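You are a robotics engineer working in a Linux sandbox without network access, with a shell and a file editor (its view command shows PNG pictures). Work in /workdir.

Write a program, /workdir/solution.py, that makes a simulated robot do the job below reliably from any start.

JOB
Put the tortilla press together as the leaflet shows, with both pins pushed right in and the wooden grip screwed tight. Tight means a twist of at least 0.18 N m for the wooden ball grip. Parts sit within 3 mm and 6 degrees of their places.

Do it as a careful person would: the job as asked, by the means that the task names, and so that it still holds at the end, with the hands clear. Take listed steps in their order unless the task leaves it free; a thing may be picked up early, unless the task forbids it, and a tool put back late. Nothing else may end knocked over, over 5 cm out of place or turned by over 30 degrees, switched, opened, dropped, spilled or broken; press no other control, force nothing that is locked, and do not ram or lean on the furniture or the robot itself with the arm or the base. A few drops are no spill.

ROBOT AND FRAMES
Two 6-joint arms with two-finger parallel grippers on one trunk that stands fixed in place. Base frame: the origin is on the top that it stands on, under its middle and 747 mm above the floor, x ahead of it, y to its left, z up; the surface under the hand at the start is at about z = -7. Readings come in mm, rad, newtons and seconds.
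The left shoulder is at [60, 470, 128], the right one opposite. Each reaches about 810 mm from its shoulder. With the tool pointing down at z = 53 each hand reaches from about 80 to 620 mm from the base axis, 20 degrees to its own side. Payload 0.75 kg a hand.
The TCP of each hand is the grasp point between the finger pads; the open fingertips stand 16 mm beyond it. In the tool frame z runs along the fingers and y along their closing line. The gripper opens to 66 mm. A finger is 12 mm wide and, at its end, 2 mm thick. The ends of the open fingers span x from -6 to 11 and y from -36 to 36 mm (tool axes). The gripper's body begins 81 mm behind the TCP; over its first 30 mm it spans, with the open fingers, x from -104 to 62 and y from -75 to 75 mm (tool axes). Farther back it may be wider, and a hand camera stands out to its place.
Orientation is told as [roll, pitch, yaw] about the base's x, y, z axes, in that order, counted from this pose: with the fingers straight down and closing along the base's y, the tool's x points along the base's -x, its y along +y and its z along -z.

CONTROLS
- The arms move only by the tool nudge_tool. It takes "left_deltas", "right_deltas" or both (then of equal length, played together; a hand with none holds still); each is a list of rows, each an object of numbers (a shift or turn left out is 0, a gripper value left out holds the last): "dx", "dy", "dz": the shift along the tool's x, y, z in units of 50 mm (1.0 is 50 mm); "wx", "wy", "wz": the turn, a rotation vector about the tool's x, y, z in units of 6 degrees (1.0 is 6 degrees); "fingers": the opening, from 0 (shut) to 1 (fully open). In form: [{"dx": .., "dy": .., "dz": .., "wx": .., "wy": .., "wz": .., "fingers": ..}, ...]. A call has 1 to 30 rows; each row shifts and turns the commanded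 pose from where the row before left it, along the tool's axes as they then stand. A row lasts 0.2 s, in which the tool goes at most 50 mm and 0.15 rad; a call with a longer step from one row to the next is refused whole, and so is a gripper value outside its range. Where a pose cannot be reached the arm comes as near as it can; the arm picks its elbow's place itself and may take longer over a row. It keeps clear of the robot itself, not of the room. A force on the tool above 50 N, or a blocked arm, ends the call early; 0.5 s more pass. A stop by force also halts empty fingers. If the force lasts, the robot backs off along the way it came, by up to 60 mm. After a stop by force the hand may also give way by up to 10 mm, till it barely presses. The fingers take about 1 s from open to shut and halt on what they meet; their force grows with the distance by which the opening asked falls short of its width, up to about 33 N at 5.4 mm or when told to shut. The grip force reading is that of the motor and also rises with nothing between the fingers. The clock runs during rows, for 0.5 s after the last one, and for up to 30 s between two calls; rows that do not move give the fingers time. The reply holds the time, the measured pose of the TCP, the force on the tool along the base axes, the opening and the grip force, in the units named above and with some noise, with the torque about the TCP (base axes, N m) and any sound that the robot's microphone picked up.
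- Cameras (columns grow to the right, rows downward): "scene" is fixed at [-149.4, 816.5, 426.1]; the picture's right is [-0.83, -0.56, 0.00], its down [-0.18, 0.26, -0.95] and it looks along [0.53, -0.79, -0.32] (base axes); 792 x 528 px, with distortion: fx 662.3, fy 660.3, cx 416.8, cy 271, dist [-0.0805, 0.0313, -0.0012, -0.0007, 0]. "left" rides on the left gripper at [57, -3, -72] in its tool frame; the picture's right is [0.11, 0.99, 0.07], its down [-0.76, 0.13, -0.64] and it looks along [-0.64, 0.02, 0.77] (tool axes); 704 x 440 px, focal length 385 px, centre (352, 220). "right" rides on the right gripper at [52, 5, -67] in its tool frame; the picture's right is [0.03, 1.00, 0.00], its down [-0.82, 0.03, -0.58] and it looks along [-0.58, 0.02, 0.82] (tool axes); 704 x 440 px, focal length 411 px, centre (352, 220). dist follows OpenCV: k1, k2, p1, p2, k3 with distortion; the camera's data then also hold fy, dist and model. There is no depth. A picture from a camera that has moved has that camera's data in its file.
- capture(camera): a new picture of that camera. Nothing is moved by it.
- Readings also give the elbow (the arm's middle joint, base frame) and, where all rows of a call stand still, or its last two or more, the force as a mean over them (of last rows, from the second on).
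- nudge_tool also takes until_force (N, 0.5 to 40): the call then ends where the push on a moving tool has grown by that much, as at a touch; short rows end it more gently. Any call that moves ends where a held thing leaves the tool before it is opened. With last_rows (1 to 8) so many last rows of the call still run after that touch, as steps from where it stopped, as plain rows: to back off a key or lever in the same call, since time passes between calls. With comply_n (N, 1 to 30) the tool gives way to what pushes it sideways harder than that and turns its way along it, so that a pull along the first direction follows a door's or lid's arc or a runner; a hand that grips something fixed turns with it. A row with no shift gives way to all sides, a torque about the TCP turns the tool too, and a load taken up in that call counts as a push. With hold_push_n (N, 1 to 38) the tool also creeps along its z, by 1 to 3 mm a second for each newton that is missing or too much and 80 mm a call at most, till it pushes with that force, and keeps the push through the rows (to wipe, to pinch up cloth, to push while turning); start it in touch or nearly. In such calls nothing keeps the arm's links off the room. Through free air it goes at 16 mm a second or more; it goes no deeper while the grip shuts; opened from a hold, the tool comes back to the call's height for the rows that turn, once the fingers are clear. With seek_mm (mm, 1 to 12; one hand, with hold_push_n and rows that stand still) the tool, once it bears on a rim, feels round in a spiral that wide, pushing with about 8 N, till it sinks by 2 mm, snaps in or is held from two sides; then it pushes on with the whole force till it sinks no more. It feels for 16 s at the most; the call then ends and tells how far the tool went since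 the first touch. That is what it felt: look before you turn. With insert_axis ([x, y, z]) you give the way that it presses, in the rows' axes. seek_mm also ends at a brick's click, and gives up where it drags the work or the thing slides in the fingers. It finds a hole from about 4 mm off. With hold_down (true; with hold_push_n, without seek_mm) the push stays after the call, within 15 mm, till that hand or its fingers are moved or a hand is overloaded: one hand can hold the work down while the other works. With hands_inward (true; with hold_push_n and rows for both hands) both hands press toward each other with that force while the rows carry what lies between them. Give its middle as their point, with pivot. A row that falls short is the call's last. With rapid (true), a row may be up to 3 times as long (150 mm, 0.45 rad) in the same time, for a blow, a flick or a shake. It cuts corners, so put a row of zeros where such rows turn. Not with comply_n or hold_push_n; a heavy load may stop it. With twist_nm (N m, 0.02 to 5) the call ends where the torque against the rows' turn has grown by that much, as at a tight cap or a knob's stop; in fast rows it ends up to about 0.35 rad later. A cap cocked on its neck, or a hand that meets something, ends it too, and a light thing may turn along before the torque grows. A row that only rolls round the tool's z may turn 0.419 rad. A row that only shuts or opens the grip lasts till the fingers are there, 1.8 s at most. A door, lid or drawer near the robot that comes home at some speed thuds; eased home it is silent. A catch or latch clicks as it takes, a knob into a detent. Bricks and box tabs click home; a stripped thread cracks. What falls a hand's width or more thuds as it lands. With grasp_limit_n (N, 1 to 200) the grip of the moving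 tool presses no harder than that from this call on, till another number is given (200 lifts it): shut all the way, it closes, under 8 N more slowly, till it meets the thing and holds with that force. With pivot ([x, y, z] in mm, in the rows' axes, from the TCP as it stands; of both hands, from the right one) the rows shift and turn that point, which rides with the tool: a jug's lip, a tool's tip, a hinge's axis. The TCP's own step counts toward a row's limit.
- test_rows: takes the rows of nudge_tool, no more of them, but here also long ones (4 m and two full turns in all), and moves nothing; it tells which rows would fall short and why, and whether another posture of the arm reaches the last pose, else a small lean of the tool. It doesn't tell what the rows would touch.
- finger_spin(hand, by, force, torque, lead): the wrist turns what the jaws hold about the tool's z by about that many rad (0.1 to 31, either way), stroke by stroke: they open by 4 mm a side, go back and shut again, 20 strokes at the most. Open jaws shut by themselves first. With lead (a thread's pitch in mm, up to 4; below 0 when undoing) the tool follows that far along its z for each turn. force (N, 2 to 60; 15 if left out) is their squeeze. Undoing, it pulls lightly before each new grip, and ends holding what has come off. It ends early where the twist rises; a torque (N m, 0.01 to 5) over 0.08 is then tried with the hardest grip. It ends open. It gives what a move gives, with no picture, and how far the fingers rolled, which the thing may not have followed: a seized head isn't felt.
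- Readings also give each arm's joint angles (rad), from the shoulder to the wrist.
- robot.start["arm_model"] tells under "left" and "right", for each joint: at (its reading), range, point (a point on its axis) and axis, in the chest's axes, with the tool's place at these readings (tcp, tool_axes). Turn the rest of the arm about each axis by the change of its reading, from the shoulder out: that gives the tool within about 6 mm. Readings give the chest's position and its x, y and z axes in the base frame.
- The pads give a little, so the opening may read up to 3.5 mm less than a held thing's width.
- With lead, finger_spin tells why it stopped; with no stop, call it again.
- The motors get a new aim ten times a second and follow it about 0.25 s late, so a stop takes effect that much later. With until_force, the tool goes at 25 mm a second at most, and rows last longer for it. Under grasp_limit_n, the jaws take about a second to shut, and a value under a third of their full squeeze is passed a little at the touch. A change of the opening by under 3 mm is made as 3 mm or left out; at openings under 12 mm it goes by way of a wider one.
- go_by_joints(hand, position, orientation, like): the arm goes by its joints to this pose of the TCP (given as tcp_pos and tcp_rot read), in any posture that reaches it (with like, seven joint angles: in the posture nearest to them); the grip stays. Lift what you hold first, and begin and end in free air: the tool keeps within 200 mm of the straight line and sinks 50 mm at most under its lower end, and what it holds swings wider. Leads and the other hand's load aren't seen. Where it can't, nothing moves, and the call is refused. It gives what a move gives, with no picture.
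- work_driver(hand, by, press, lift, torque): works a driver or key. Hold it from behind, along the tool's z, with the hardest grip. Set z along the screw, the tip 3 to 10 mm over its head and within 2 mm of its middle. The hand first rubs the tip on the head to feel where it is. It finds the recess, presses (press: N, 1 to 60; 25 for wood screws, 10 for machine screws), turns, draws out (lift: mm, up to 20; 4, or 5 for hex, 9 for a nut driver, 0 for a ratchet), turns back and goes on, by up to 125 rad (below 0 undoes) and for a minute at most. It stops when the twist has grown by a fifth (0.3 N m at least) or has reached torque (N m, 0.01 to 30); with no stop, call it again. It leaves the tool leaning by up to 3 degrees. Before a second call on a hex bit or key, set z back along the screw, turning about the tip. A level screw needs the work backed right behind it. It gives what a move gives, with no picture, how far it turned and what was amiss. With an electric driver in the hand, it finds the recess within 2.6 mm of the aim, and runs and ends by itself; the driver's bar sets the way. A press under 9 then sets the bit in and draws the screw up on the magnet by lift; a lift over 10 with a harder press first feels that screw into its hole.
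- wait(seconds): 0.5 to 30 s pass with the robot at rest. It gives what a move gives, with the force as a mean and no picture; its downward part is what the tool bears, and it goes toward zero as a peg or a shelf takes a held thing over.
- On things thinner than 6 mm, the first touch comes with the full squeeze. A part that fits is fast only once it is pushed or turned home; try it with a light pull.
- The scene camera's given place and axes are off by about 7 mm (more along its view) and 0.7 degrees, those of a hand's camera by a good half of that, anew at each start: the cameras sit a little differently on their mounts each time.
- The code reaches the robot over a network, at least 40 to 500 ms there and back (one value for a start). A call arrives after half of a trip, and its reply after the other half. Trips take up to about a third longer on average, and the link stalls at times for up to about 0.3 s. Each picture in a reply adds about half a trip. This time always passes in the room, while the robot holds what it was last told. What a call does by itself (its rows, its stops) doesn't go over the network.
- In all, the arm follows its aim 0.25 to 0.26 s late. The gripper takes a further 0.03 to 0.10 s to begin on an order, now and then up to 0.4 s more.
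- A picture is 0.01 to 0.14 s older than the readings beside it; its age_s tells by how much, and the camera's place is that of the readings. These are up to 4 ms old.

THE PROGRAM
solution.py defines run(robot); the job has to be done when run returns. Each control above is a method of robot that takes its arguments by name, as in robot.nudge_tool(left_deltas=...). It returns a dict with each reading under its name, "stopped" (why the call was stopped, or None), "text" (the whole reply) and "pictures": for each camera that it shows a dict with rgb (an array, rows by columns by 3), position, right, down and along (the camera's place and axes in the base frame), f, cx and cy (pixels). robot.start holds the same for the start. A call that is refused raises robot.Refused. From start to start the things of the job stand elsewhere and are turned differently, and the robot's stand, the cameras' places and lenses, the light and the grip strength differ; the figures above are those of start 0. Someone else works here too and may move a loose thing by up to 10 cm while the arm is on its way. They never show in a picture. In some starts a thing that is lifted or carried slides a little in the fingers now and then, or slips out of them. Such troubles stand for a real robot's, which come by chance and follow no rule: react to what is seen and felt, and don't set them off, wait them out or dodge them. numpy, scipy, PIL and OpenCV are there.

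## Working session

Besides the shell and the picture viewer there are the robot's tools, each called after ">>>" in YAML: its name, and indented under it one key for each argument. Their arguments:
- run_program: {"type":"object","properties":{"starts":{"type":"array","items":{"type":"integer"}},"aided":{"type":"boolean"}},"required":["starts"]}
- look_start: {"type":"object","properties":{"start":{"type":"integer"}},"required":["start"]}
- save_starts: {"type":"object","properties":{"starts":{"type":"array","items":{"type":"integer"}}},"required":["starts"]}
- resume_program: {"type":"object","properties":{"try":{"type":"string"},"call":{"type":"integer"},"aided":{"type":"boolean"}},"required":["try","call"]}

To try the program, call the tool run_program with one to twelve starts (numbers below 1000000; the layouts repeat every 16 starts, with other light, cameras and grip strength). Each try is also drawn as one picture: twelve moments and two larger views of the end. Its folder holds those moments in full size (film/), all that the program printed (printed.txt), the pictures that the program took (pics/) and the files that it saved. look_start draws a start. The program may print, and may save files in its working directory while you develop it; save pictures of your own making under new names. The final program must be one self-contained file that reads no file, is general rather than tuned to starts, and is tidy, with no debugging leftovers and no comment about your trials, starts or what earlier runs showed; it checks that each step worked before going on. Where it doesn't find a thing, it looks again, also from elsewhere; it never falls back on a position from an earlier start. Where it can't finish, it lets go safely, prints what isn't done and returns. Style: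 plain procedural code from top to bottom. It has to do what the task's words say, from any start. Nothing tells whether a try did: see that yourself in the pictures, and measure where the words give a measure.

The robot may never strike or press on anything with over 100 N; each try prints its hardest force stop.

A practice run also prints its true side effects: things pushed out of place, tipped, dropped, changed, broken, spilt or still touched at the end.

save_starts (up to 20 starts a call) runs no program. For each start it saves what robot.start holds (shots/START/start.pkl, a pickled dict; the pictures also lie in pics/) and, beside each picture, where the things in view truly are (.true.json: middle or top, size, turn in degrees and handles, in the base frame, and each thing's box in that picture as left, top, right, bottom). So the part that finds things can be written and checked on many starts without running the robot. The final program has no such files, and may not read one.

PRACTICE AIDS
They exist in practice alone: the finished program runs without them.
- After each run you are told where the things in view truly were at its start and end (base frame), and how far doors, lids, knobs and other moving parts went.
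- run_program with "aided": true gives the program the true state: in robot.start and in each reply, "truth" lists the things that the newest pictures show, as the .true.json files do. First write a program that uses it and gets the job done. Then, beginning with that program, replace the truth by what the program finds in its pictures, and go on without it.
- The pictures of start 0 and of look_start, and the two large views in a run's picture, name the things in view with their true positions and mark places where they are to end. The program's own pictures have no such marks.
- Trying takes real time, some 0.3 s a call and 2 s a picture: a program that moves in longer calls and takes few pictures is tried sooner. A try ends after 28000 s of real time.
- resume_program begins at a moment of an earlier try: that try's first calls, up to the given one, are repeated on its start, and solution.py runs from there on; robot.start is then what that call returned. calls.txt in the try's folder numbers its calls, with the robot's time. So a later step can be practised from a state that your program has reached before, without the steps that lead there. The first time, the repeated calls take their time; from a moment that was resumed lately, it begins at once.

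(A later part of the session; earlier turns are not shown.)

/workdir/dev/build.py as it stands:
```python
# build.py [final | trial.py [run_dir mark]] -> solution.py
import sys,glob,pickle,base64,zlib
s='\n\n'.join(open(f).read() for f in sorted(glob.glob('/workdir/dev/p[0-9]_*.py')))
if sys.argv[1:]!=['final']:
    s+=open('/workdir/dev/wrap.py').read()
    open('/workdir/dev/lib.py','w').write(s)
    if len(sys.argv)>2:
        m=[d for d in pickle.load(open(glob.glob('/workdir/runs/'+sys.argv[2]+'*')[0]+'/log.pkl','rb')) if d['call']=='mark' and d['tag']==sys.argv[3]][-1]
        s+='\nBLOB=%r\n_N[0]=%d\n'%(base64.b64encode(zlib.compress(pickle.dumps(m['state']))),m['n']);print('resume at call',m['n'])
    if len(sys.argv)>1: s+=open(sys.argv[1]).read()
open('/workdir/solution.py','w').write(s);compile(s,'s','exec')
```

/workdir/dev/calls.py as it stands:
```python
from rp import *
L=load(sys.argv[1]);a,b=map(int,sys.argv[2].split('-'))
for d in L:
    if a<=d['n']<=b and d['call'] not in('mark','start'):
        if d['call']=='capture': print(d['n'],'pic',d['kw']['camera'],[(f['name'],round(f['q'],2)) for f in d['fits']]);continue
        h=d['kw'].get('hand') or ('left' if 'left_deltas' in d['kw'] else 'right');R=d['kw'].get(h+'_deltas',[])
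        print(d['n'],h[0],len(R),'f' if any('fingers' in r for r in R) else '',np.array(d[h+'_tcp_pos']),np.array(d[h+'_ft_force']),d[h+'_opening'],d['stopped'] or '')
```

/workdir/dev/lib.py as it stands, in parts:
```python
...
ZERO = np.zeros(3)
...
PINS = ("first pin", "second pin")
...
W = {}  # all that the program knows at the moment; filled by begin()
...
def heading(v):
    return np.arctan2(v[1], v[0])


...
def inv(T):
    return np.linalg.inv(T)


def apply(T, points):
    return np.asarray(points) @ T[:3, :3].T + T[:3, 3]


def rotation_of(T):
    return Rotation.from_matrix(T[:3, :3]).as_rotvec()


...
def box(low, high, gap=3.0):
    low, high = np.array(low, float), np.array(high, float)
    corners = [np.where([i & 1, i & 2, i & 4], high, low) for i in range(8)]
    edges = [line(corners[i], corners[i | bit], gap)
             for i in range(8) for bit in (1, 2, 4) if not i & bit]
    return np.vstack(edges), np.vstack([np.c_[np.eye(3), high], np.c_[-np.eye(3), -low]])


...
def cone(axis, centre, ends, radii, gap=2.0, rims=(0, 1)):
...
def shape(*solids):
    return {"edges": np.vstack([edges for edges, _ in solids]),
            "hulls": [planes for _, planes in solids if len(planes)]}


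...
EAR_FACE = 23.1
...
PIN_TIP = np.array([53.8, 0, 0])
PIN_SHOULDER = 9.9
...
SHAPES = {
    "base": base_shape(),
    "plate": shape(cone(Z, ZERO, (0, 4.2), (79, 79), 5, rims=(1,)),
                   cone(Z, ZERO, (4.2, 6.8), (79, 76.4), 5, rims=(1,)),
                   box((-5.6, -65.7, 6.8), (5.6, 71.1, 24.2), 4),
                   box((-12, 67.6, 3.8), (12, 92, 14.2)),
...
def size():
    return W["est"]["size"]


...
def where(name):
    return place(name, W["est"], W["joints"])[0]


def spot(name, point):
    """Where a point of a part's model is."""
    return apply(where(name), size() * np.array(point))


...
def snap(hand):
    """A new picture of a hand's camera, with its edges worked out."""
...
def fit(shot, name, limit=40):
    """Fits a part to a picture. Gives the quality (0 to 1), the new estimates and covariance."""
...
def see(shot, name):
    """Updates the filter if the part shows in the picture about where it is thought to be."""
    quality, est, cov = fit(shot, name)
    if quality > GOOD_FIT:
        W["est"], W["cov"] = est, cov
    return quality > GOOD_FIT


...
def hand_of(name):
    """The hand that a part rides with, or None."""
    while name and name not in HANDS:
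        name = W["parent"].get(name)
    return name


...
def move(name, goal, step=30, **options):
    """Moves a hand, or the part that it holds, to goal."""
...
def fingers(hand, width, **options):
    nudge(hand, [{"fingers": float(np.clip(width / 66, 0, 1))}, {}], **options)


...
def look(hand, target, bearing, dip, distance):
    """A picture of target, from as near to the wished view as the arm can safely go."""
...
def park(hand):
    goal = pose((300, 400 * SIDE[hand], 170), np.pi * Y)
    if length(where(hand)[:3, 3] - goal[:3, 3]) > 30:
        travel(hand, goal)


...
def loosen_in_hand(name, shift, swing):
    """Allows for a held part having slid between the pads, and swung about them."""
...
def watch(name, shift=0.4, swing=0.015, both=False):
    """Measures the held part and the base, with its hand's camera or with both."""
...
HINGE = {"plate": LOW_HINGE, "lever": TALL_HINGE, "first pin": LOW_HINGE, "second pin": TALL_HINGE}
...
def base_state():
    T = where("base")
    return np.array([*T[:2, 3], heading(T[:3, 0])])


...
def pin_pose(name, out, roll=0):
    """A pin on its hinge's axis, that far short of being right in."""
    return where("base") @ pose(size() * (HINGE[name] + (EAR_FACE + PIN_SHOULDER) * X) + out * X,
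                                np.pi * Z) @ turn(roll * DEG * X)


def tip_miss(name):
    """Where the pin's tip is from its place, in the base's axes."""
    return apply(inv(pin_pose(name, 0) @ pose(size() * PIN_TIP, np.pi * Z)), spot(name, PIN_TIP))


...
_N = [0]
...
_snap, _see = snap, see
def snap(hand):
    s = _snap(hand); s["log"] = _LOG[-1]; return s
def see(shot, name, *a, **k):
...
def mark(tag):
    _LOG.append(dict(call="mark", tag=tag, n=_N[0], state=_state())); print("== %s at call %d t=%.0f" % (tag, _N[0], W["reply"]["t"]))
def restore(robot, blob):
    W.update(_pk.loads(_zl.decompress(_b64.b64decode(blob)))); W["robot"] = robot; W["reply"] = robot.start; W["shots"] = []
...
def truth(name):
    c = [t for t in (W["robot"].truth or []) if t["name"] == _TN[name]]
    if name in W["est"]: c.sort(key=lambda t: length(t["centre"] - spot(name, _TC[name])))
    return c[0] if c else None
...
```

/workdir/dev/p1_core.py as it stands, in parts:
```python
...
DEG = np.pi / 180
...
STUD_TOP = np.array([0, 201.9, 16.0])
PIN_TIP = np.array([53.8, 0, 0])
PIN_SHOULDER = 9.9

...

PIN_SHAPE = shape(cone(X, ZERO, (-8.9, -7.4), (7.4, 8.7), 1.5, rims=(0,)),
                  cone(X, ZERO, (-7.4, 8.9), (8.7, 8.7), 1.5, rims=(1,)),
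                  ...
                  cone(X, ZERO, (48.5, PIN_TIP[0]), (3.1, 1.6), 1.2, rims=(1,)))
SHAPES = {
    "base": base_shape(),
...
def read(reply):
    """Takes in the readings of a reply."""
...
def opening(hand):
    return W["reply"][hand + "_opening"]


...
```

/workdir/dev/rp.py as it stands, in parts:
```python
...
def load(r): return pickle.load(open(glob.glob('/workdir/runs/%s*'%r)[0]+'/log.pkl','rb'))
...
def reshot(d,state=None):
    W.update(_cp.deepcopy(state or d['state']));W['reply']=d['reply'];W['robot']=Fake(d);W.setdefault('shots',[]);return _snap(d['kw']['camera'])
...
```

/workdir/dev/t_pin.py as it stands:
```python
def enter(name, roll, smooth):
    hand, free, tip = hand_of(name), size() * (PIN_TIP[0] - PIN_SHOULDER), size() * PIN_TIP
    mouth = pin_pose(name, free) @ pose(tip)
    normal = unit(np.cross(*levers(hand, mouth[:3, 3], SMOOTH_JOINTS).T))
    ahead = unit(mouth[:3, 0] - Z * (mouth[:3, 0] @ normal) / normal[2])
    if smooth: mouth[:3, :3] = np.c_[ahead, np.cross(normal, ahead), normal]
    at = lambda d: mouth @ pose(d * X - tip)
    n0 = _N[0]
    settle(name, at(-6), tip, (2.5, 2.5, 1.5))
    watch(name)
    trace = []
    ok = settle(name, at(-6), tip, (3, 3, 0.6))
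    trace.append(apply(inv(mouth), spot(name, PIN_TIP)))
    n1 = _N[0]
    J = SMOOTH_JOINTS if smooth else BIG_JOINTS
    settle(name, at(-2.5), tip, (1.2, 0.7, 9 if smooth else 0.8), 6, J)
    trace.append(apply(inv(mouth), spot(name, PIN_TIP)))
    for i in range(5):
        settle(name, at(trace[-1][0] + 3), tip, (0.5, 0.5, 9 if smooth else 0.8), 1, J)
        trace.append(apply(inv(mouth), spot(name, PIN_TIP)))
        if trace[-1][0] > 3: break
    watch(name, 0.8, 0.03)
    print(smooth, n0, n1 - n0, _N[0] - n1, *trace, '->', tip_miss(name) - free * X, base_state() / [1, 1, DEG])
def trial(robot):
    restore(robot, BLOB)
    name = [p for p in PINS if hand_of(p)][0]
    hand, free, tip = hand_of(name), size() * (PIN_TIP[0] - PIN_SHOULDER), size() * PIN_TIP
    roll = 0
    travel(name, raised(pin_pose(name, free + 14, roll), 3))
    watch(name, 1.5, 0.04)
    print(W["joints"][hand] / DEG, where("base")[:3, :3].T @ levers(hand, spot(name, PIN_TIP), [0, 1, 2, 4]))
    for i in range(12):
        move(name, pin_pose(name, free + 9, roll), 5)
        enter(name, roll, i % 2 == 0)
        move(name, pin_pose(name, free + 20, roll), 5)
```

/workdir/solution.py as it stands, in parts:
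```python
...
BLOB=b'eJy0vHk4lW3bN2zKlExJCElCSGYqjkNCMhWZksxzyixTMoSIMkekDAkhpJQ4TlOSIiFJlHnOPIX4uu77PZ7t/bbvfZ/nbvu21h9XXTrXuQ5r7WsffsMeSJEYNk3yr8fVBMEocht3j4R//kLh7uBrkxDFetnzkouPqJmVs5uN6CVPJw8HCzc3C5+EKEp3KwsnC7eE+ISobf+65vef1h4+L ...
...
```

View /tmp/m.png

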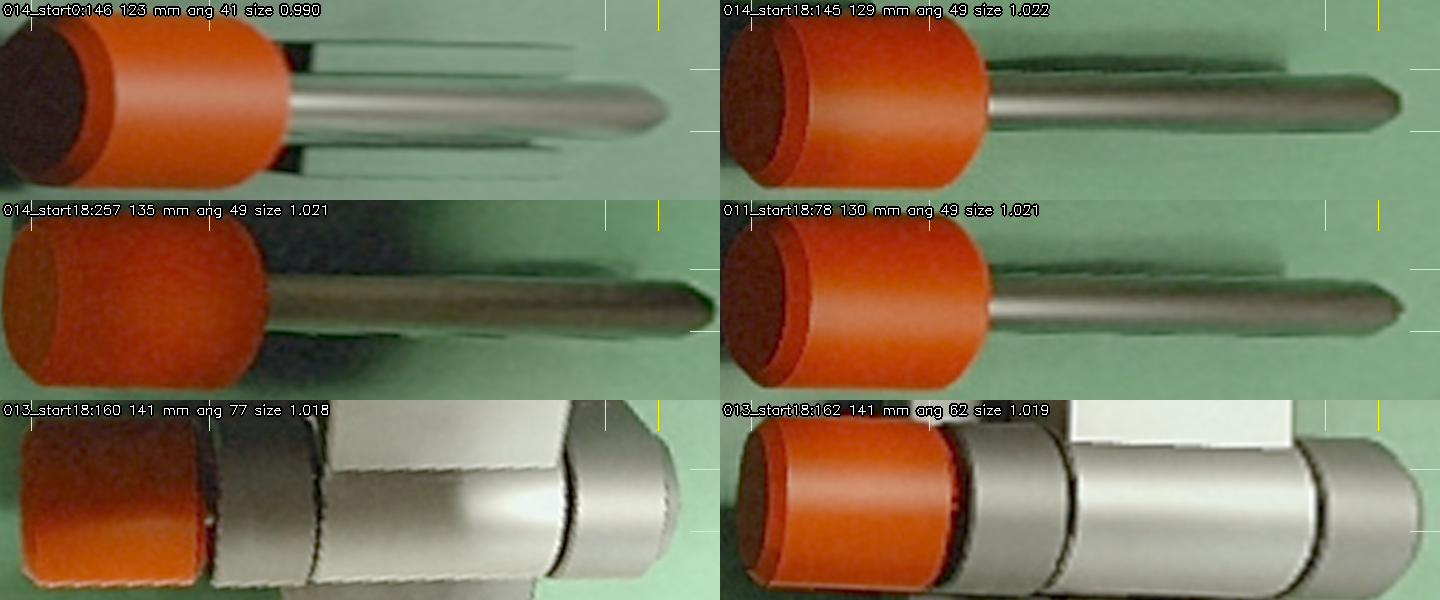

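```bash
cd /workdir; cat > dev/o_bias.py <<'EOF'
from rp import *
def mk(R,h,r,tip,t0,r1): return shape(cone(X, ZERO, (-h, -h+1.5), (R-1.3, R), 1.5, rims=(0,)), cone(X, ZERO, (-h+1.5, h), (R, R), 1.5, rims=(1,)), cone(X, ZERO, (h, t0), (r, r), rims=()), cone(X, ZERO, (t0, tip), (r, r1), 1.2, rims=(1,)))
V=[(8.7,8.9,3.1,53.8,48.5,1.6),(8.88,9.1,2.9,54.1,50.5,1.1),(8.88,8.9,2.9,54.3,50.5,1.1),(8.88,9.1,3.05,54.1,50.5,1.1)]
for r,ns in (('014_start18',[188,190,192,194,196,198,200,275,277,279,281,283,285,287,289]),('019_start0',[168,184,207,232,250,269,284,298,315,336,349,363])):
  for d in load(r):
    if d['call']=='capture' and d['n'] in ns:
        f=d['fits'][0];p=f['name'];o=[]
        s=reshot(d)
        for v in V:
            W.update(_cp.deepcopy(f['before']));SHAPES[p]=mk(*v);PIN_TIP[0]=v[3]
            loosen_in_hand(p,2,0.03);q=fit(s,p)[0];_see(s,p);_see(s,'base')
            o+=[np.round(apply(inv(where('base')),spot(p,PIN_TIP))-size()*(HINGE[p]+EAR_FACE*X),1),round(q,2)]
        print(d['n'],*o)
EOF
cd dev; python3 o_bias.py
```

```text
188 [-3.1  0.   1.2] 0.47 [-4.4 -0.   0.3] 0.49 [-4.   0.   1.2] 0.5 [-4.5 -0.1 -0.1] 0.51
190 [-7.7  0.   1.1] 0.47 [-9.1 -0.   0.2] 0.48 [-8.7  0.   1.2] 0.47 [-9.2 -0.  -0.1] 0.49
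192 [-12.6  -0.2   1.1] 0.46 [-14.   -0.1   0.7] 0.48 [-13.6  -0.1   1.8] 0.48 [-14.1  -0.2   0.5] 0.48
194 [-21.3  -0.5   1.2] 0.46 [-22.7  -0.5  -0.3] 0.44 [-22.3  -0.4   0.9] 0.45 [-22.8  -0.5  -0.4] 0.44
196 [-30.1  -0.1   1.3] 0.44 [-31.5   0.1  -0. ] 0.4 [-31.1   0.1   1.1] 0.4 [-31.5  -0.   -0.1] 0.4
198 [-40.9   0.3   0.9] 0.41 [-42.3   0.3  -0.2] 0.42 [-41.9   0.3   1.1] 0.42 [-42.3   0.3  -0.2] 0.42
200 [-44.2   0.1   2.9] 0.44 [-45.5  -0.2   1.3] 0.45 [-45.1  -0.2   2.4] 0.44 [-45.5  -0.2   1.3] 0.45
275 [-2.5 -0.1  1.6] 0.52 [-3.8 -0.1  0.4] 0.51 [-3.3 -0.1  1.8] 0.51 [-3.9 -0.1  0.1] 0.55
277 [-8.8 -0.   0.8] 0.5 [-10.   -0.1  -0.4] 0.48 [-9.6 -0.   0.8] 0.5 [-10.1  -0.1  -0.6] 0.51
279 [-15.3  -0.2   0.8] 0.53 [-16.5  -0.2  -0.4] 0.5 [-16.1  -0.2   0.8] 0.51 [-16.6  -0.2  -0.6] 0.53
281 [-21.   -0.5   0.7] 0.5 [-22.3  -0.7  -0.6] 0.51 [-21.8  -0.6   0.6] 0.51 [-22.3  -0.7  -0.8] 0.5
283 [-30.3  -0.3   1.7] 0.43 [-31.8  -0.8  -0. ] 0.46 [-31.3  -0.7   1.2] 0.44 [-31.7  -0.4   0. ] 0.45
285 [-41.5  -0.1   0.1] 0.45 [-42.8  -0.3  -1.5] 0.47 [-42.3  -0.1  -0.2] 0.47 [-42.8  -0.3  -1.5] 0.47
287 [-43.7   0.2   2.5] 0.5 [-44.9   0.3   1.2] 0.48 [-44.5   0.4   2.5] 0.45 [-44.9   0.3   1.2] 0.48
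289 [-43.7   0.1   2.5] 0.41 [-45.   -0.    1.2] 0.4 [-44.5  -0.1   2.5] 0.39 [-45.   -0.    1.2] 0.4
168 [ 0.7 -0.1 -1.4] 0.48 [-1.3 -0.1 -1.6] 0.5 [-1.  -0.2 -1. ] 0.51 [-1.4 -0.1 -1.7] 0.52
184 [ 1.9  1.9 -0.7] 0.46 [-0.1  2.1 -1.1] 0.51 [ 0.2  2.  -0.6] 0.51 [-0.1  2.1 -1.3] 0.53
207 [ 1.8 -0.8 -1. ] 0.44 [-0.2 -0.8 -1.2] 0.47 [ 0.1 -0.9 -0.6] 0.47 [-0.2 -0.8 -1.4] 0.48
232 [-1.5  0.1  1.7] 0.49 [-3.3  0.1  1.5] 0.47 [-2.9  0.   2.2] 0.48 [-3.3  0.2  1.3] 0.51
250 [ 0.1 -1.4 -0.7] 0.51 [-1.6 -1.2 -1.4] 0.48 [-1.4 -1.3 -0.8] 0.5 [-1.7 -1.2 -1.6] 0.5
269 [-1.9  0.3  1.9] 0.49 [-3.6  0.4  1.7] 0.47 [-3.3  0.2  2.4] 0.48 [-3.6  0.4  1.5] 0.5
284 [-0.1 -1.9 -1.2] 0.49 [-1.7 -1.7 -1.9] 0.46 [-1.5 -1.9 -1.2] 0.48 [-1.8 -1.7 -2. ] 0.48
298 [-1.7 -0.5  1.6] 0.47 [-3.4 -0.4  1.5] 0.48 [-3.2 -0.6  2.1] 0.48 [-3.5 -0.4  1.2] 0.5
315 [-3.9 -0.3  1.6] 0.48 [-5.7 -0.1  0.7] 0.44 [-5.4 -0.2  1.4] 0.46 [-5.7 -0.1  0.6] 0.46
336 [-1.6  0.1  2. ] 0.46 [-3.3  0.   1.8] 0.45 [-2.9 -0.1  2.2] 0.44 [-3.4  0.1  1.6] 0.48
349 [-2.2 -0.6  2.1] 0.52 [-3.8 -0.4  1.4] 0.48 [-3.5 -0.6  2.2] 0.49 [-3.9 -0.3  1.2] 0.51
363 [ 0.2  0.3 -0.4] 0.5 [-1.3  0.5 -1.4] 0.45 [-1.1  0.4 -0.6] 0.47 [-1.4  0.5 -1.6] 0.48
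```

```bash
cd /workdir; python3 - <<'EOF'
s=open('dev/p1_core.py').read()
a=s.index('PIN_SHAPE = ');b=s.index('SHAPES = {')
s=s[:a]+'''PIN_SHAPE = shape(cone(X, ZERO, (-9.1, -7.6), (7.6, 8.88), 1.5, rims=(0,)),
                  cone(X, ZERO, (-7.6, 9.1), (8.88, 8.88), 1.5, rims=(1,)),
                  cone(X, ZERO, (9.1, 50.5), (3.05, 3.05), rims=()),
                  cone(X, ZERO, (50.5, PIN_TIP[0]), (3.05, 1.1), 1.2, rims=(1,)))
'''+s[b:]
s=s.replace('PIN_TIP = np.array([53.8, 0, 0])','PIN_TIP = np.array([54.1, 0, 0])').replace('PIN_SHOULDER = 9.9','PIN_SHOULDER = 9.8')
open('dev/p1_core.py','w').write(s)
s=open('dev/t_pin.py').read()
s=s.replace('''    for i in range(12):
''','''    fingers(hand, 0, grasp_limit_n=6)
    print(opening(hand), W["reply"][hand + "_grip_force"])
    for i in range(12):
''').replace('for i in range(5):','for i in range(6):').replace('trace[-1][0] > 3:','trace[-1][0] > 6:').replace('trace[-1][0] + 3)','trace[-1][0] + 4)').replace('at(-2.5)','at(-3)')
s=s.replace("base_state() / [1, 1, DEG])","base_state() / [1, 1, DEG], round(where(name)[2, 0] / DEG, 1))")
open('dev/t_pin.py','w').write(s)
EOF
python3 dev/build.py dev/t_pin.py 014_start0 "first pin held"
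```

```text
resume at call 152
```

>>> resume_program:
  try: "014_start0"
  call: 152
  aided: true

```text
start 0: the program ran to its end; ended at 580 s after 186 calls; force stops 0; side effects: press pin0 is still touched; picture: runs/020_start0/film.png
truly, at the start (base frame, mm): tortilla press base middle [298.0, -46.0, 34.0], turned -80.0 degrees; press top plate middle [251.0, 152.0, 15.0], turned 121.0 degrees; hinge pin middle [330.0, -316.0, 17.0], turned -80.0 degrees; press lever middle [335.0, -199.0, 22.0], turned 102.0 degrees; hinge pin middle [422.0, -388.0, 11.0], turned -157.0 degrees; wooden ball grip middle [351.0, 332.0, 20.0], turned -158.0 degrees; green drying board middle [313.0, -43.0, 5.0], turned -80.0 degrees
truly, at the end (base frame, mm): tortilla press base middle [291.0, -36.0, 34.0], turned -71.0 degrees; press top plate middle [304.0, -33.0, 34.0], turned -71.0 degrees; hinge pin middle [398.0, -54.0, 32.0], turned -74.0 degrees; press lever middle [335.0, -198.0, 22.0], turned 102.0 degrees; wooden ball grip middle [350.0, 332.0, 20.0], turned -158.0 degrees; green drying board middle [312.0, -43.0, 5.0], turned -80.0 degrees; tortilla press leaflet middle [567.0, 38.0, 125.0], turned -80.0 degrees
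94.7 -220.9]
 [   0.  -512.8 -328.2  -37.1]]
16.7 8.3
True 157 5 8 [-5.4  0.6 -0.5] [-3.2 -0.4 -0.7] [ 0.8 -0.2 -0.2] [ 4.1 -0.2  0.6] [ 4.2 -0.6  0.4] [ 4.3 -1.2 -0.1] [ 6.8 -2.  -0.1] -> [-4.4 -0.   0.9] [287.7 -44.6 -78.8] 1.9
  [178] not seen: first pin 0.14
  [187] not seen: first pin 0.11
False 172 9 6 [-4.1  0.6  0.3] [-4.1  0.6  0.3] [-4.3  1.8 -3.5] [-4.2  1.9 -3.4] [-0.7  1.4 -1.3] [3.1 0.8 0.4] [ 7.3 -0.1  1. ] -> [-7.   1.4 -0.3] [286.8 -44.7 -79. ] -0.2
  [192] not seen: first pin 0.13
  [198] not seen: first pin 0.15
True 189 4 5 [-5.1 -2.  -0.4] [-3.1  0.5 -0.6] [ 0.1 -0.5 -0.2] [ 0.6 -0.6 -0.1] [ 6.1 -1.5  0. ] -> [-5.3  1.3  0.7] [286.7 -44.2 -79. ] 0.5
  [202] not seen: first pin 0.16
False 200 2 9 [-6.6 -0.3  0.1] [-2.7 -0.2  0.4] [-1.3  0.9  0.3] [1.2 0.5 1.6] [ 4.6 -0.5  0.2] [ 5.6 -0.8 -0.8] [ 6.2 -2.4 -1.9] -> [-7.3  6.  -5. ] [286.6 -44.  -78.8] -4.9
  [216] not seen: first pin 0.16
True 213 3 9 [-6.2 -0.5  0.6] [-2.7  0.6  0.8] [-0.8  0.5  0.3] [-0.2 -2.   0.4] [ 0.3 -3.9  0.2] [ 2.7 -1.7  0.1] [ 3.5 -1.   0. ] [ 9.1  0.3 -0.3] -> [-1.8  2.3 -1.1] [286.3 -41.3 -76.3] 0.3
False 227 3 7 [-5.6  0.1  0.4] [-3.1 -0.4  0.8] [ 0.3 -0.2  0.7] [ 2.9 -0.5 -0.3] [ 5.3 -0.5 -0.2] [ 5.7 -3.  -1.4] [ 6.  -3.8 -1.2] -> [-3.5 -0.   1.7] [286.2 -40.4 -75.8] 6.1
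  [243] not seen: first pin 0.13
True 239 4 8 [-6.3 -1.8  0. ] [-4.   0.3 -0.3] [-0.8  2.4 -1.4] [-0.3 -1.3 -1.7] [-0.1 -1.4 -2. ] [ 0.2 -3.6 -2. ] [ 4.   0.3 -1.8] [ 7.2  1.6 -2.5] -> [-1.1 -0.5 -3.1] [285.9 -38.  -73.7] -0.7
False 253 3 10 [-6.2 -1.   0.2] [-2.9  0.5 -0.3] [0.4 1.8 1.9] [3.1 0.4 1.3] [ 4.7 -1.2 -0.3] [ 5.3 -2.4 -0.3] [ 6.  -4.8  0.1] -> [-4.5  4.2  0.7] [285.9 -37.2 -73.3] 1.9
True 268 5 7 [-3.8 -0.6  0.3] [-3.8 -0.6  0.3] [-1.   0.4 -0.3] [ 0.5 -2.1 -0.2] [ 0.7 -2.6 -0.4] [ 1.1 -3.1 -1.1] [ 1.9 -1.1 -1.6] [ 5.3  0.4 -1.2] -> [-0.7 -2.6 -1.7] [285.3 -35.6 -72. ] -1.8
False 282 4 10 [-4.6 -0.6  0.4] [-2.9  0.4 -0.2] [ 1.  -1.4 -0.4] [ 1.2 -2.  -1. ] [ 1.4 -3.1  0.4] [ 1.5 -4.   0.4] [ 2.3 -2.9 -0.8] [ 8.   1.1 -0.3] -> [-4.6 -0.5  1.8] [284.9 -34.3 -71.2] 2.6
True 298 8 13 [-5.2  0.1 -0.3] [-4.6 -1.1 -1.5] [-4.3 -2.1 -2.1] [-4.3 -1.5 -2.4] [-1.6 -1.4 -2.6] [ 1.7 -1.  -2.6] [ 1.8 -1.  -2.6] [ 6.3 -0.5 -2.8] -> [-4.3 -0.4  1.3] [284.5 -33.7 -71.1] 6.5
False 321 6 10 [-4.5 -0.2  0.3] [-2.5  0.1  0.2] [ 0.5 -0.4  1. ] [ 1.4 -1.9  0.4] [ 1.6 -2.4 -0.1] [ 1.6 -2.2 -0.4] [ 1.8 -2.6 -0.5] [11.2  2.   0.2] -> [-4.5 -0.4  2.1] [284.1 -31.9 -68.8] 0.7
== end at call 338 t=579
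cpu 5 s
```

```bash
cd /workdir; python3 dev/rp.py 1.5 020_start0:170,178,187,198,211,225,237,251,266,280,296,319; python3 dev/calls.py 020_start0 253-266
```

```text
253 r 3  [415.1 -92.   40.6] [-4.2 -4.4  1.2] 17.5 
254 r 2  [414.9 -90.7  39.5] [-3.4 -3.4 -0.4] 17.5 
255 pic right [('first pin', 0.47), ('base', 0.42)]
256 r 1  [414.1 -88.8  40.3] [-4.5 -3.9  0.2] 17.5 
257 r 2  [413.4 -84.9  39.4] [ 0.9 -0.6  1.2] 17.5 
258 r 1  [412.4 -85.3  38.8] [ 4.7  3.4 -1. ] 17.5 
259 r 1  [412.2 -85.7  39.2] [ 4.   4.5 -2.1] 17.5 
260 r 1  [411.8 -86.   40. ] [ 4.9  4.1 -1.3] 17.5 
261 r 2  [410.1 -83.   42.1] [-3.8 -3.  -0.9] 17.5 
262 r 2  [410.9 -79.9  41.3] [-5.2 -4.   0.3] 17.5 
263 r 2  [412.  -77.9  39.7] [-4.4 -4.8  0.6] 17.5 
264 r 2  [413.2 -76.9  39.7] [-3.2 -6.4  0.1] 17.3 
265 r 2  [415.1 -75.7  40.2] [ 0.1 -3.2 -0.2] 17.3 
266 pic right [('first pin', 0.24), ('base', 0.38)]
```

View /tmp/m.png

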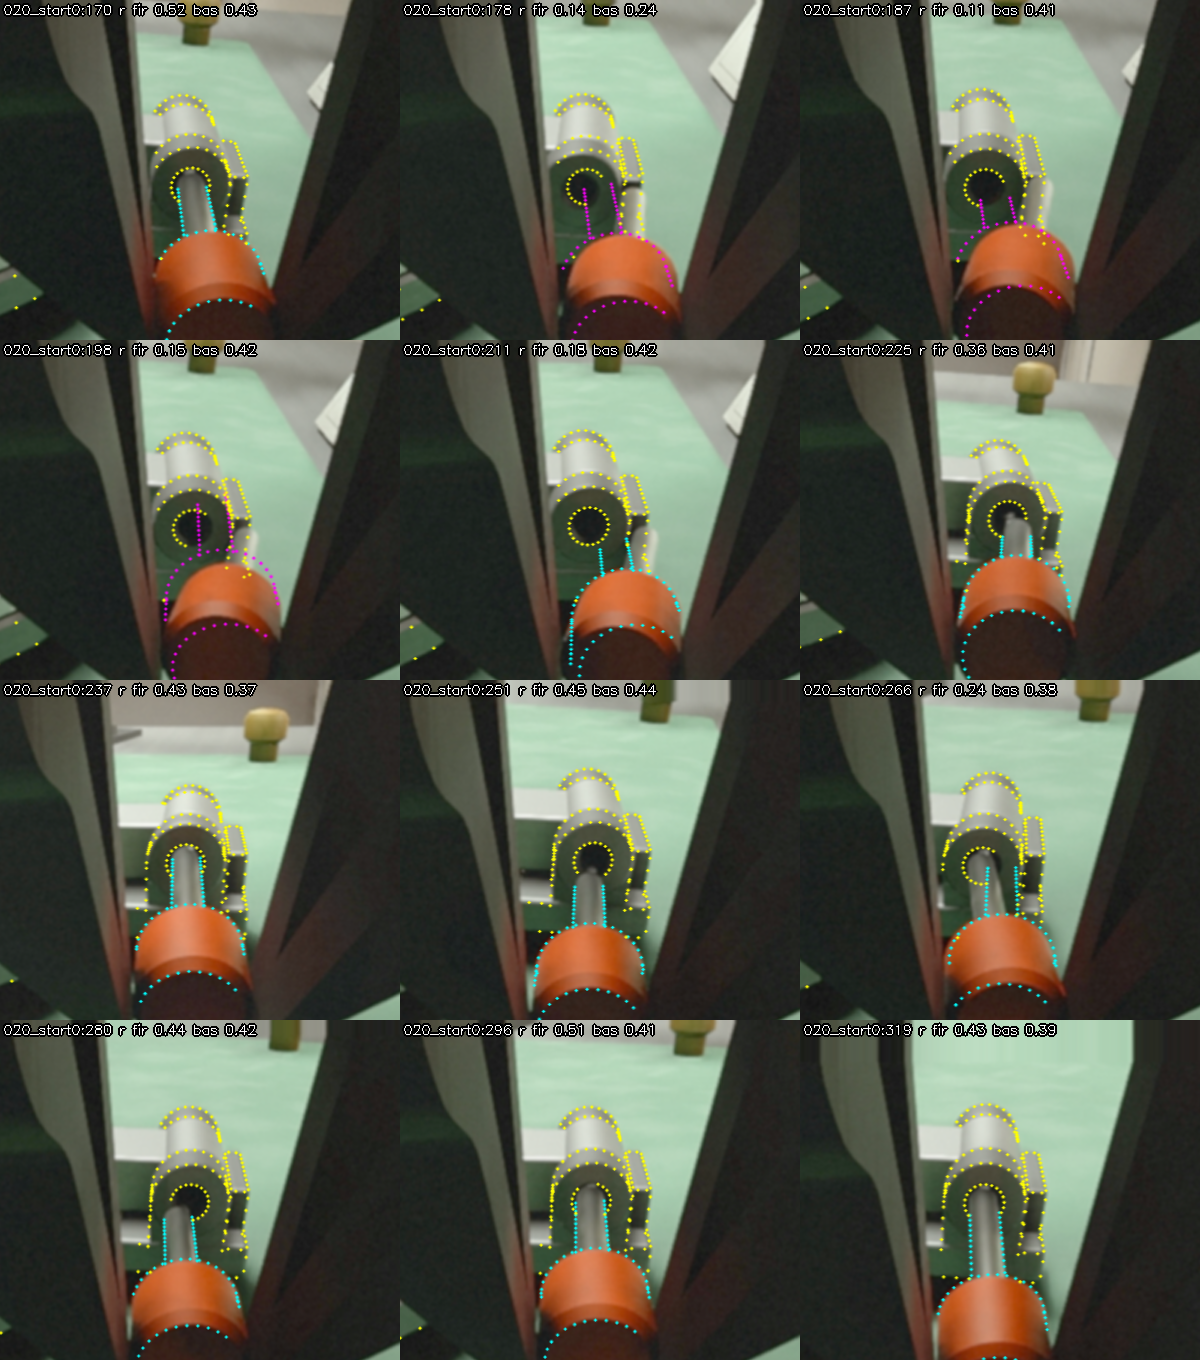

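```bash
cd /workdir; python3 - <<'EOF'
s=open('dev/t_pin.py').read()
s=s.replace('''    fingers(hand, 0, grasp_limit_n=6)
''','''    look("left", spot("base", HINGE[name] + 28 * X), heading(where("base")[:3, 1]), 25 * DEG, 170)
    mark("observer")
''').replace('range(12)','range(8)')
s=s.replace("def trial",'''    W0 = dict(W["est"]), W["cov"].copy()
    loosen_in_hand(name, 2, 0.04); s = snap("left"); see(s, "base"); see(s, name); t = truth(name)
    print('     side', _N[0], tip_miss(name) - free * X, round(where(name)[2, 0] / DEG, 1), t["centre"], t["foot_top_z"])
    W["est"], W["cov"] = W0
def trial''')
open('dev/t_pin.py','w').write(s)
EOF
python3 dev/build.py dev/t_pin.py 014_start0 "first pin held"
```

```text
resume at call 152
```

>>> resume_program:
  try: "014_start0"
  call: 152
  aided: true

```text
start 0: the program ran to its end; ended at 571 s after 178 calls; force stops 0; side effects: press pin0 is still touched; picture: runs/021_start0/film.png
truly, at the start (base frame, mm): tortilla press base middle [298.0, -46.0, 34.0], turned -80.0 degrees; press top plate middle [251.0, 152.0, 15.0], turned 121.0 degrees; hinge pin middle [330.0, -316.0, 17.0], turned -80.0 degrees; press lever middle [335.0, -199.0, 22.0], turned 102.0 degrees; hinge pin middle [422.0, -388.0, 11.0], turned -157.0 degrees; wooden ball grip middle [351.0, 332.0, 20.0], turned -158.0 degrees; green drying board middle [313.0, -43.0, 5.0], turned -80.0 degrees
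truly, at the end (base frame, mm): tortilla press base middle [303.0, -49.0, 34.0], turned -78.0 degrees; press top plate middle [316.0, -46.0, 34.0], turned -77.0 degrees; hinge pin middle [410.0, -78.0, 32.0], turned -75.0 degrees; press lever middle [335.0, -198.0, 22.0], turned 102.0 degrees; wooden ball grip middle [351.0, 332.0, 20.0], turned -158.0 degrees; green drying board middle [313.0, -43.0, 5.0], turned -80.0 degrees; tortilla press leaflet middle [567.0, 38.0, 125.0], turned -80.0 degrees
[ 38.6  26.3  91.7  22.8  49.8 -74.6] [[-397.9   42.7  159.1   54.8]
 [-343.9  -78.8 -293.6 -219.2]
 [   0.  -513.6 -329.6  -38.6]]
== observer at call 157 t=340
16.3 33.0
True 158 3 9 [-5.7  0.3 -0.5] [-2.9  0.6 -0.8] [-1.2  1.4 -1.2] [ 0.5 -3.8 -1.7] [ 0.5 -2.6 -1.6] [ 2.3 -2.8 -1.7] [ 5.8 -0.5 -2.3] [ 9.8 -0.1 -2.7] -> [-2.2 -0.3 -2.6] [287.6 -42.8 -77.1] -0.2
     side 171 [ 0.5 -0.3  0.7] 2.2 [403.0, -74.0, 29.0] [17.0, 40.0]
False 173 4 8 [-6.   0.5 -0.4] [-2.8 -0.3  0.1] [ 1.2 -0.2 -0.4] [ 2.1 -1.4 -1.3] [ 2.8 -2.1 -1.2] [ 2.9 -2.3 -1.1] [ 7.8 -1.   0. ] -> [-4.3  0.   0.4] [287.5 -41.2 -76.1] 0.7
     side 186 [-3.7  0.7 -2.3] -3.1 [404.0, -68.0, 31.0] [20.0, 42.0]
True 188 12 11 [-5.1 -1.2  0.4] [-2.7 -0.7  0.6] [-1.3 -0.9  0.6] [-1.3 -0.9  0.6] [ 1.2 -1.8  0.3] [ 4.1 -2.2  0.1] [ 4.2 -2.2 -0.2] [ 7.3 -3.   0.1] -> [-5.3  0.5  1. ] [289.3 -40.7 -75.5] 2.6
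     side 212 [-3.5  1.1 -3.2] -3.2 [406.0, -65.0, 31.0] [19.0, 42.0]
False 214 11 12 [-5.6  1.2 -0.5] [0.1 1.7 0.6] [-0.1  1.1 -0.7] [ 1.4 -0.2 -2.4] [ 3.  -1.3 -2.3] [ 4.9 -1.9 -0.9] [ 6.9 -2.3 -0.3] -> [-4.8  0.4 -0.2] [290.3 -41.  -74.6] -0.3
     side 238 [-3.   0.7 -2.3] -3.7 [406.0, -64.0, 31.0] [20.0, 43.0]
True 240 8 5 [-6.4 -0.1 -0.5] [-3.9 -0.4 -0.3] [-1.1  1.8 -0.2] [ 1.9  1.5 -0.3] [ 7.8  0.3 -0. ] -> [-4.8  0.1 -0.3] [290.5 -39.9 -73.9] -1.8
     side 254 [-3.   0.8 -2.5] -5.2 [404.0, -62.0, 32.0] [19.0, 44.0]
False 256 6 13 [-7.2 -2.6  0.3] [-0.5  2.3  0.7] [ 0.1  0.6 -0.8] [ 0.5 -0.3 -1.9] [ 1.8 -1.  -1.9] [ 4.  -2.1  0.8] [ 5.6 -2.3  0.9] [ 8.1 -3.   1.6] -> [-6.1  0.8  0.3] [291.8 -39.8 -73.1] -0.7
     side 276 [-2.9  1.  -1.3] -3.7 [407.0, -59.0, 32.0] [20.0, 44.0]
True 278 21 9 [-6.4  0.5  1.1] [-4.2 -0.5  0.6] [-4.  -0.4  0.5] [3.  0.1 0.2] [ 4.2 -0.4 -0.1] [ 5.4 -0.9  0.1] [ 7.2 -1.3 -0.2] -> [-5.   0.6  0.5] [292.1 -39.5 -72.4] 2.4
     side 309 [-3.2  0.7 -1.2] -0.4 [406.0, -58.0, 30.0] [18.0, 42.0]
False 311 10 7 [-4.  -0.6  0.6] [-4.  -0.6  0.6] [-4.1 -0.5 -0.3] [-4.  -0.6 -0.4] [-3.8 -0.7 -1.7] [-3.7 -0.8 -1.7] [-2.5 -1.6 -1.7] [-2.3 -1.7 -1.7] -> [-3.3  0.2  1.1] [294.3 -41.5 -74.2] 4.1
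     side 329 [-3.1  0.3 -0.9] 1.6 [410.0, -65.0, 29.0] [17.0, 42.0]
== end at call 330 t=571
cpu 5 s
```

```bash
cd /workdir; python3 dev/rp.py 3.5 021_start0:170,171,185,186,211,212,237,238,253,254,275,276; python3 - <<'EOF'
import cv2,numpy as np
im=cv2.imread('/tmp/m.png');t=[im[340*(i//3):340*(i//3+1),400*(i%3):400*(i%3+1)] for i in range(12)]
cv2.imwrite('/tmp/m.png',np.vstack([np.hstack([t[j] for j in r]) for r in ((0,2,4),(1,3,5),(6,8,10),(7,9,11))]))
EOF
```

```text
(no output)
```

View /tmp/m.png

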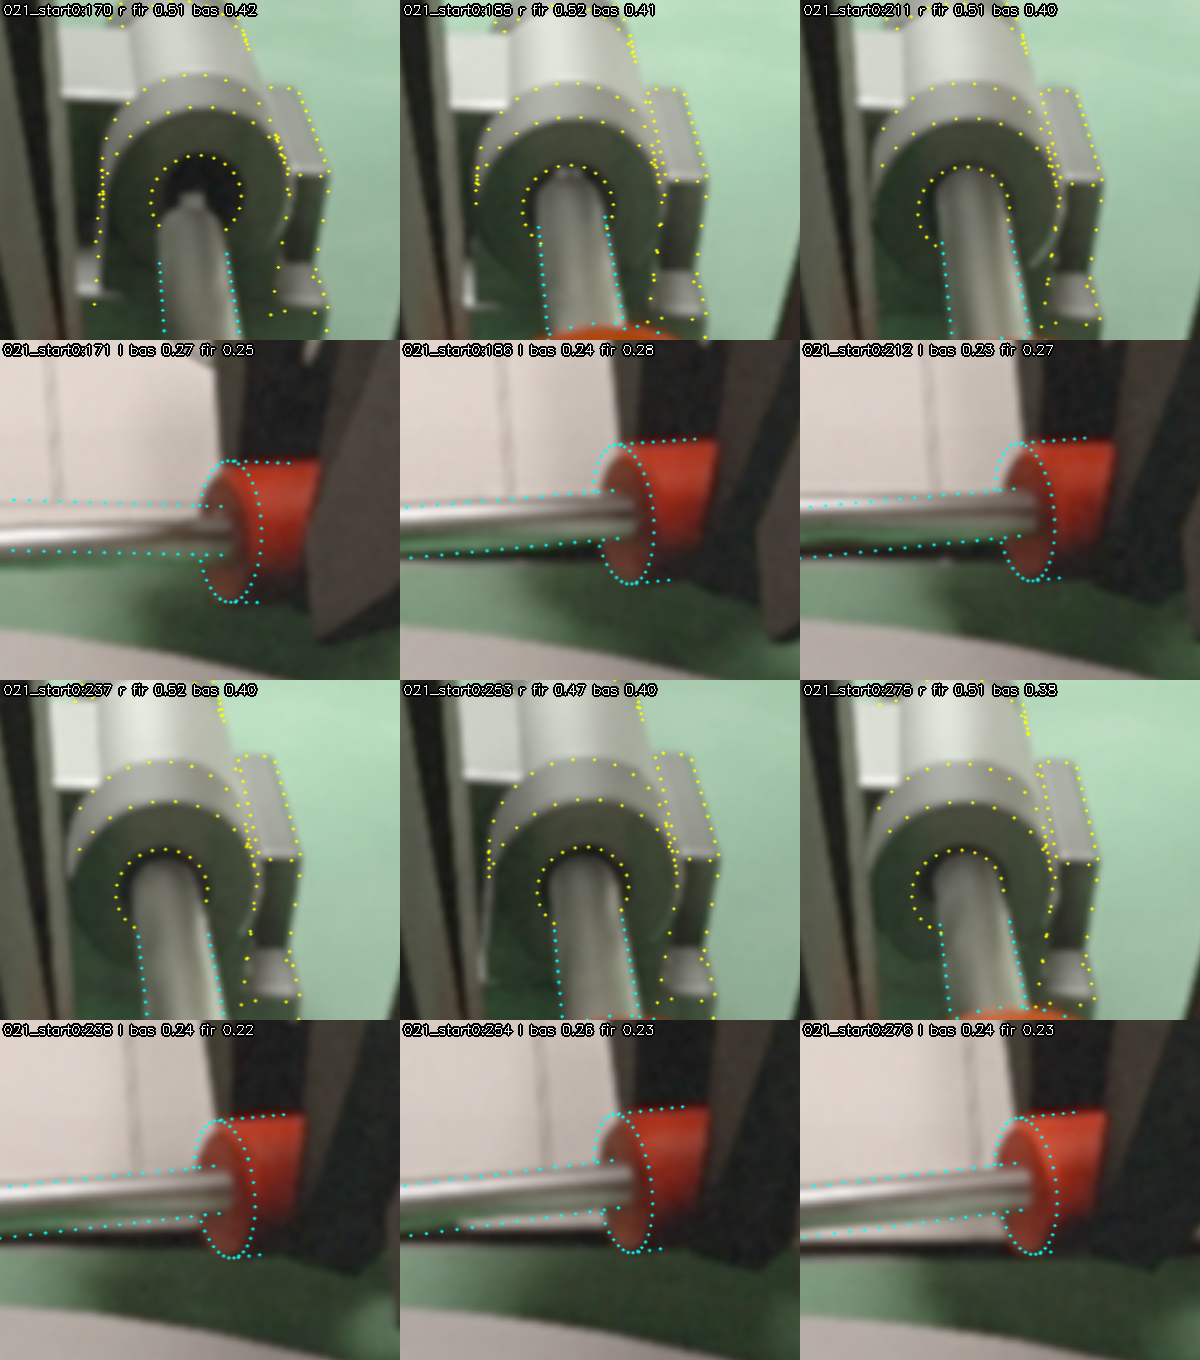

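```bash
cd /workdir; python3 - <<'EOF'
s=open('dev/t_pin.py').read()
s=s[:s.index('    W0 = dict')].replace("n1, *trace,","n1, trace[1], trace[-1],")+'''
def trial(robot):
    restore(robot, BLOB)
    name = [p for p in PINS if hand_of(p)][0]
    hand, free, tip = hand_of(name), size() * (PIN_TIP[0] - PIN_SHOULDER), size() * PIN_TIP
    roll = 0
    park("left")
    for i in range(6):
        move(name, pin_pose(name, free + 9, roll), 5)
        enter(name, roll, i % 2 == 0)
        for k in range(7):
            move(name, pin_pose(name, max(0, tip_miss(name)[0] - 7), roll), 3)
            watch(name, 1.2, 0.03)
            print('    ', _N[0], tip_miss(name) - free * X, base_state() / [1, 1, DEG], rotation_of(inv(pin_pose(name, 0)) @ where(name)) / DEG, where('base')[:3, :3].T @ W['reply'][hand + '_ft_force'])
            if tip_miss(name)[0] < 1.5: break
        move(name, pin_pose(name, free + 20, roll), 5)
        watch(name, 3, 0.06)
'''
open('dev/t_pin.py','w').write(s)
EOF
python3 dev/build.py dev/t_pin.py 021_start0 "observer"
```

```text
resume at call 157
```

>>> resume_program:
  try: "021_start0"
  call: 157
  aided: true

```text
start 0: the program ran to its end; ended at 692 s after 248 calls; force stops 0; side effects: press pin0 is still touched; picture: runs/022_start0/film.png
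truly, at the start (base frame, mm): tortilla press base middle [298.0, -46.0, 34.0], turned -80.0 degrees; press top plate middle [251.0, 152.0, 15.0], turned 121.0 degrees; hinge pin middle [330.0, -316.0, 17.0], turned -80.0 degrees; press lever middle [335.0, -199.0, 22.0], turned 102.0 degrees; hinge pin middle [422.0, -388.0, 11.0], turned -157.0 degrees; wooden ball grip middle [351.0, 332.0, 20.0], turned -158.0 degrees; green drying board middle [313.0, -43.0, 5.0], turned -80.0 degrees
truly, at the end (base frame, mm): tortilla press base middle [230.0, -23.0, 34.0], turned -29.0 degrees; press top plate middle [237.0, -10.0, 34.0], turned -28.0 degrees; hinge pin middle [320.0, 38.0, 32.0], turned -30.0 degrees; press lever middle [335.0, -198.0, 22.0], turned 102.0 degrees; wooden ball grip middle [350.0, 332.0, 20.0], turned -158.0 degrees; green drying board middle [312.0, -43.0, 5.0], turned -80.0 degrees; tortilla press leaflet middle [567.0, 38.0, 125.0], turned -80.0 degrees
71.9 -17.8 -52.6] [-0.2  1.2 -2.3] [ 4.7 -6.1  0.5]
     282 [-5.4  1.  -1. ] [270.  -15.4 -50.4] [ 0.1  0.4 -2.9] [ 5.  -5.4  0. ]
     284 [-5.7  0.8 -0.5] [267.8 -13.5 -48.4] [-0.3  0.1 -2.5] [ 3.6 -7.1 -1. ]
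     286 [-6.   1.  -1.2] [265.8 -11.7 -46.1] [-0.   1.5 -2.6] [ 3.9 -6.8 -0.5]
False 289 3 13 [-5.7 -1.3  0.3] [-5.3 -1.6 -1. ] -> [-4.4  0.5 -1.2] [267.5 -16.7 -50.6] -0.2
     307 [-5.7  1.  -1.3] [266.6 -14.6 -48.5] [-0.2  0.2 -2. ] [ 0.5 10.8 -2. ]
     309 [-6.2  0.9 -1. ] [264.1 -13.4 -46.8] [ 0.1  1.2 -3.2] [ 5.  -6.5 -2.3]
     311 [-6.6  0.8 -0. ] [261.6 -12.2 -44.9] [ 0.3  0.3 -2. ] [ 2.7 -1.1  0.1]
     313 [-6.2  0.9 -1. ] [259.4 -10.9 -43.2] [-0.2  2.5 -2.3] [ 3.4 -7.3 -1. ]
     315 [-6.7  0.6 -0.3] [256.1  -9.7 -40.6] [ 0.   0.4 -2.1] [ 2.5 -3.5 -1. ]
     317 [-6.6  0.6 -1. ] [254.2  -8.8 -39.1] [ 0.2  1.8 -1.6] [ 3.8 -8.1  0. ]
     319 [-6.8  0.4 -0.5] [252.3  -7.1 -37. ] [ 0.2  0.  -1.8] [ 3.5 -9.   1.3]
True 322 17 7 [-3.1  0.1 -0.3] [-2.9 -0.6 -1. ] -> [-5.  -0.2 -0.3] [254.3 -10.1 -41. ] 0.3
     348 [-6.6  0.3 -0.4] [253.2  -8.9 -39.5] [-0.6 -0.8 -1.7] [ 2.7 11.   0.7]
     350 [-15.2   1.7   0.1] [248.4  -9.2 -39.6] [ 0.1 -0.5 -0.2] [ 2.1 -6.7  0.7]
     352 [-15.6   1.9  -0.4] [244.   -7.2 -39.3] [ 0.2  0.2 -0.7] [2.6 5.9 1.2]
     354 [-15.1   1.8  -0.4] [243.9  -7.  -39. ] [-0.2  0.7 -1. ] [ 2.5 12.7  0.5]
  [356] not seen: base 0.09
     356 [-31.9  -3.   -0.5] [243.9  -7.  -39. ] [0.2 0.3 0.8] [ 2.6 -5.6 -0.8]
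  [358] not seen: base 0.10
     358 [-32.1  -2.8  -0.2] [243.9  -7.  -39. ] [ 1.  -0.   0.9] [ 4.  -8.2  0.8]
  [360] not seen: base 0.15
     360 [-40.6  -0.9  -0.3] [243.9  -7.  -39. ] [ 0.2 -0.1 -0.1] [1.7 5.7 0.8]
  [376] not seen: base 0.15
False 363 16 10 [5.8 1.  1.6] [ 6.4 -0.7 -1.1] -> [-6.1  0.5 -0.9] [242.2 -13.3 -36.2] -0.9
     391 [-6.5  0.7 -0.4] [242.3 -12.4 -35.3] [-0.2 -0.4 -0.6] [3.1 6.7 0.8]
     393 [-6.7  0.5 -0.4] [240.3 -10.9 -34. ] [-0.1 -0.1 -2.5] [ 3.3 -4.4  1.2]
  [395] not seen: base 0.09
     395 [-25.2  -1.2  -0.5] [240.3 -10.9 -34. ] [-0.2  0.1  0.2] [ 2.5 -6.2 -1. ]
     397 [-16.3   1.9  -0.6] [231.8  -8.6 -33.7] [ 0.4 -0.  -0.1] [ 3.5 -8.6  2.3]
     399 [-17.    2.4  -0.7] [230.1  -7.1 -32.6] [-0.4  0.6 -1.8] [ 3.5  9.8 -0.7]
  [401] not seen: base 0.18
     401 [-23.7   0.9  -0.5] [230.1  -7.1 -32.6] [ 0.7  1.3 -0.7] [ 3.8 -7.1  0.7]
  [403] not seen: base 0.11
     403 [-31.1   0.6  -0.5] [230.1  -7.1 -32.6] [-0.6  0.5  0.3] [ 3.2 11.5 -0.9]
== end at call 405 t=691
cpu 9 s
```

```bash
cd /workdir; head -28 runs/022_start0/printed.txt
```

```text
True 160 10 10 [-2.2  0.3  0. ] [ 8.2 -1.5 -0.8] -> [-1.7  0.7 -0.9] [287.7 -43.3 -77.6] -3.1
     182 [-4.3 -0.1  1. ] [287.2 -41.6 -76.2] [ 0.1 -0.1 -1.3] [ 4.4 -4.7  1.6]
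     184 [-5.   0.2  1.1] [286.8 -38.4 -74.4] [ 0.2 -0.9 -2.4] [ 5.8 -4.9  1.3]
     186 [-4.5  0.1  1.1] [286.9 -35.7 -72.3] [-0.1 -0.4 -2.2] [ 7.2 -5.8  1.7]
     188 [-5.2  0.2  0.8] [286.3 -32.7 -70.1] [ 0.1 -1.2 -2.4] [ 6.6 -5.3  2.6]
     190 [-5.1  0.1  0.8] [285.7 -30.5 -68.6] [-0.  -1.3 -1.8] [ 5.8 -5.6  1.9]
     192 [-5.2  0.1  1. ] [284.7 -27.9 -66.5] [ 0.  -0.2 -2.1] [ 6.3 -5.5  1.7]
     194 [-5.9  0.3  0.6] [281.8 -23.5 -63.3] [-0.1 -0.2 -3.3] [ 4.7 -5.1  1.6]
False 197 7 13 [-5.4 -0.3 -2. ] [-0.6 -3.2  0.4] -> [-3.9  0.2  1.2] [282.2 -29.7 -68.1] 1.3
     219 [-4.4  0.5  1.1] [282.3 -28.1 -67.1] [ 0.3 -1.  -1.1] [ 3.3 -1.2 -1.1]
     221 [-4.8  0.5  1. ] [282.2 -25.9 -65.4] [-0.1 -0.7 -2.2] [ 6.3 -7.1  2.7]
     223 [-4.8  0.5  0.8] [281.2 -23.3 -63.5] [ 0.1  0.4 -2.1] [ 5.1 -5.8  2.8]
     225 [-4.8  0.4  0.8] [280.8 -21.4 -62. ] [-0.5 -0.4 -1.4] [ 5.4 -6.8  2.4]
     227 [-5.3  0.6  0.4] [279.9 -18.9 -60.1] [-0.1 -1.  -2.4] [ 5.6 -5.7  2.6]
     229 [-5.1  0.4  0.1] [278.  -16.  -57.8] [-0.  -0.1 -2.3] [ 4.6 -2.4  3.5]
  [231] not seen: base 0.10
     231 [-20.2  -3.3  -0.3] [278.  -16.  -57.8] [-0.2 -0.2  0.3] [ 4.2 -5.9  0. ]
  [247] not seen: base 0.12
True 234 25 13 [2.5 2.9 0.5] [ 5.2 -2.3  0.2] -> [-4.3  0.7  0.1] [274.4 -23.6 -57.8] -0.2
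     274 [-4.6  0.6  0.2] [274.5 -23.6 -57.3] [-0.2  0.4 -0.2] [ 6.7 -8.   2.3]
     276 [-4.7  0.6  0.1] [273.6 -21.3 -55.8] [-0.3 -0.6 -1.7] [ 6.3 -7.4  1.9]
     278 [-5.2  0.8 -0.1] [273.  -19.2 -54.2] [ 0.  -1.7 -2. ] [ 5.  -5.3  3.2]
     280 [-5.2  0.8 -1.1] [271.9 -17.8 -52.6] [-0.2  1.2 -2.3] [ 4.7 -6.1  0.5]
     282 [-5.4  1.  -1. ] [270.  -15.4 -50.4] [ 0.1  0.4 -2.9] [ 5.  -5.4  0. ]
     284 [-5.7  0.8 -0.5] [267.8 -13.5 -48.4] [-0.3  0.1 -2.5] [ 3.6 -7.1 -1. ]
     286 [-6.   1.  -1.2] [265.8 -11.7 -46.1] [-0.   1.5 -2.6] [ 3.9 -6.8 -0.5]
False 289 3 13 [-5.7 -1.3  0.3] [-5.3 -1.6 -1. ] -> [-4.4  0.5 -1.2] [267.5 -16.7 -50.6] -0.2
     307 [-5.7  1.  -1.3] [266.6 -14.6 -48.5] [-0.2  0.2 -2. ] [ 0.5 10.8 -2. ]
```

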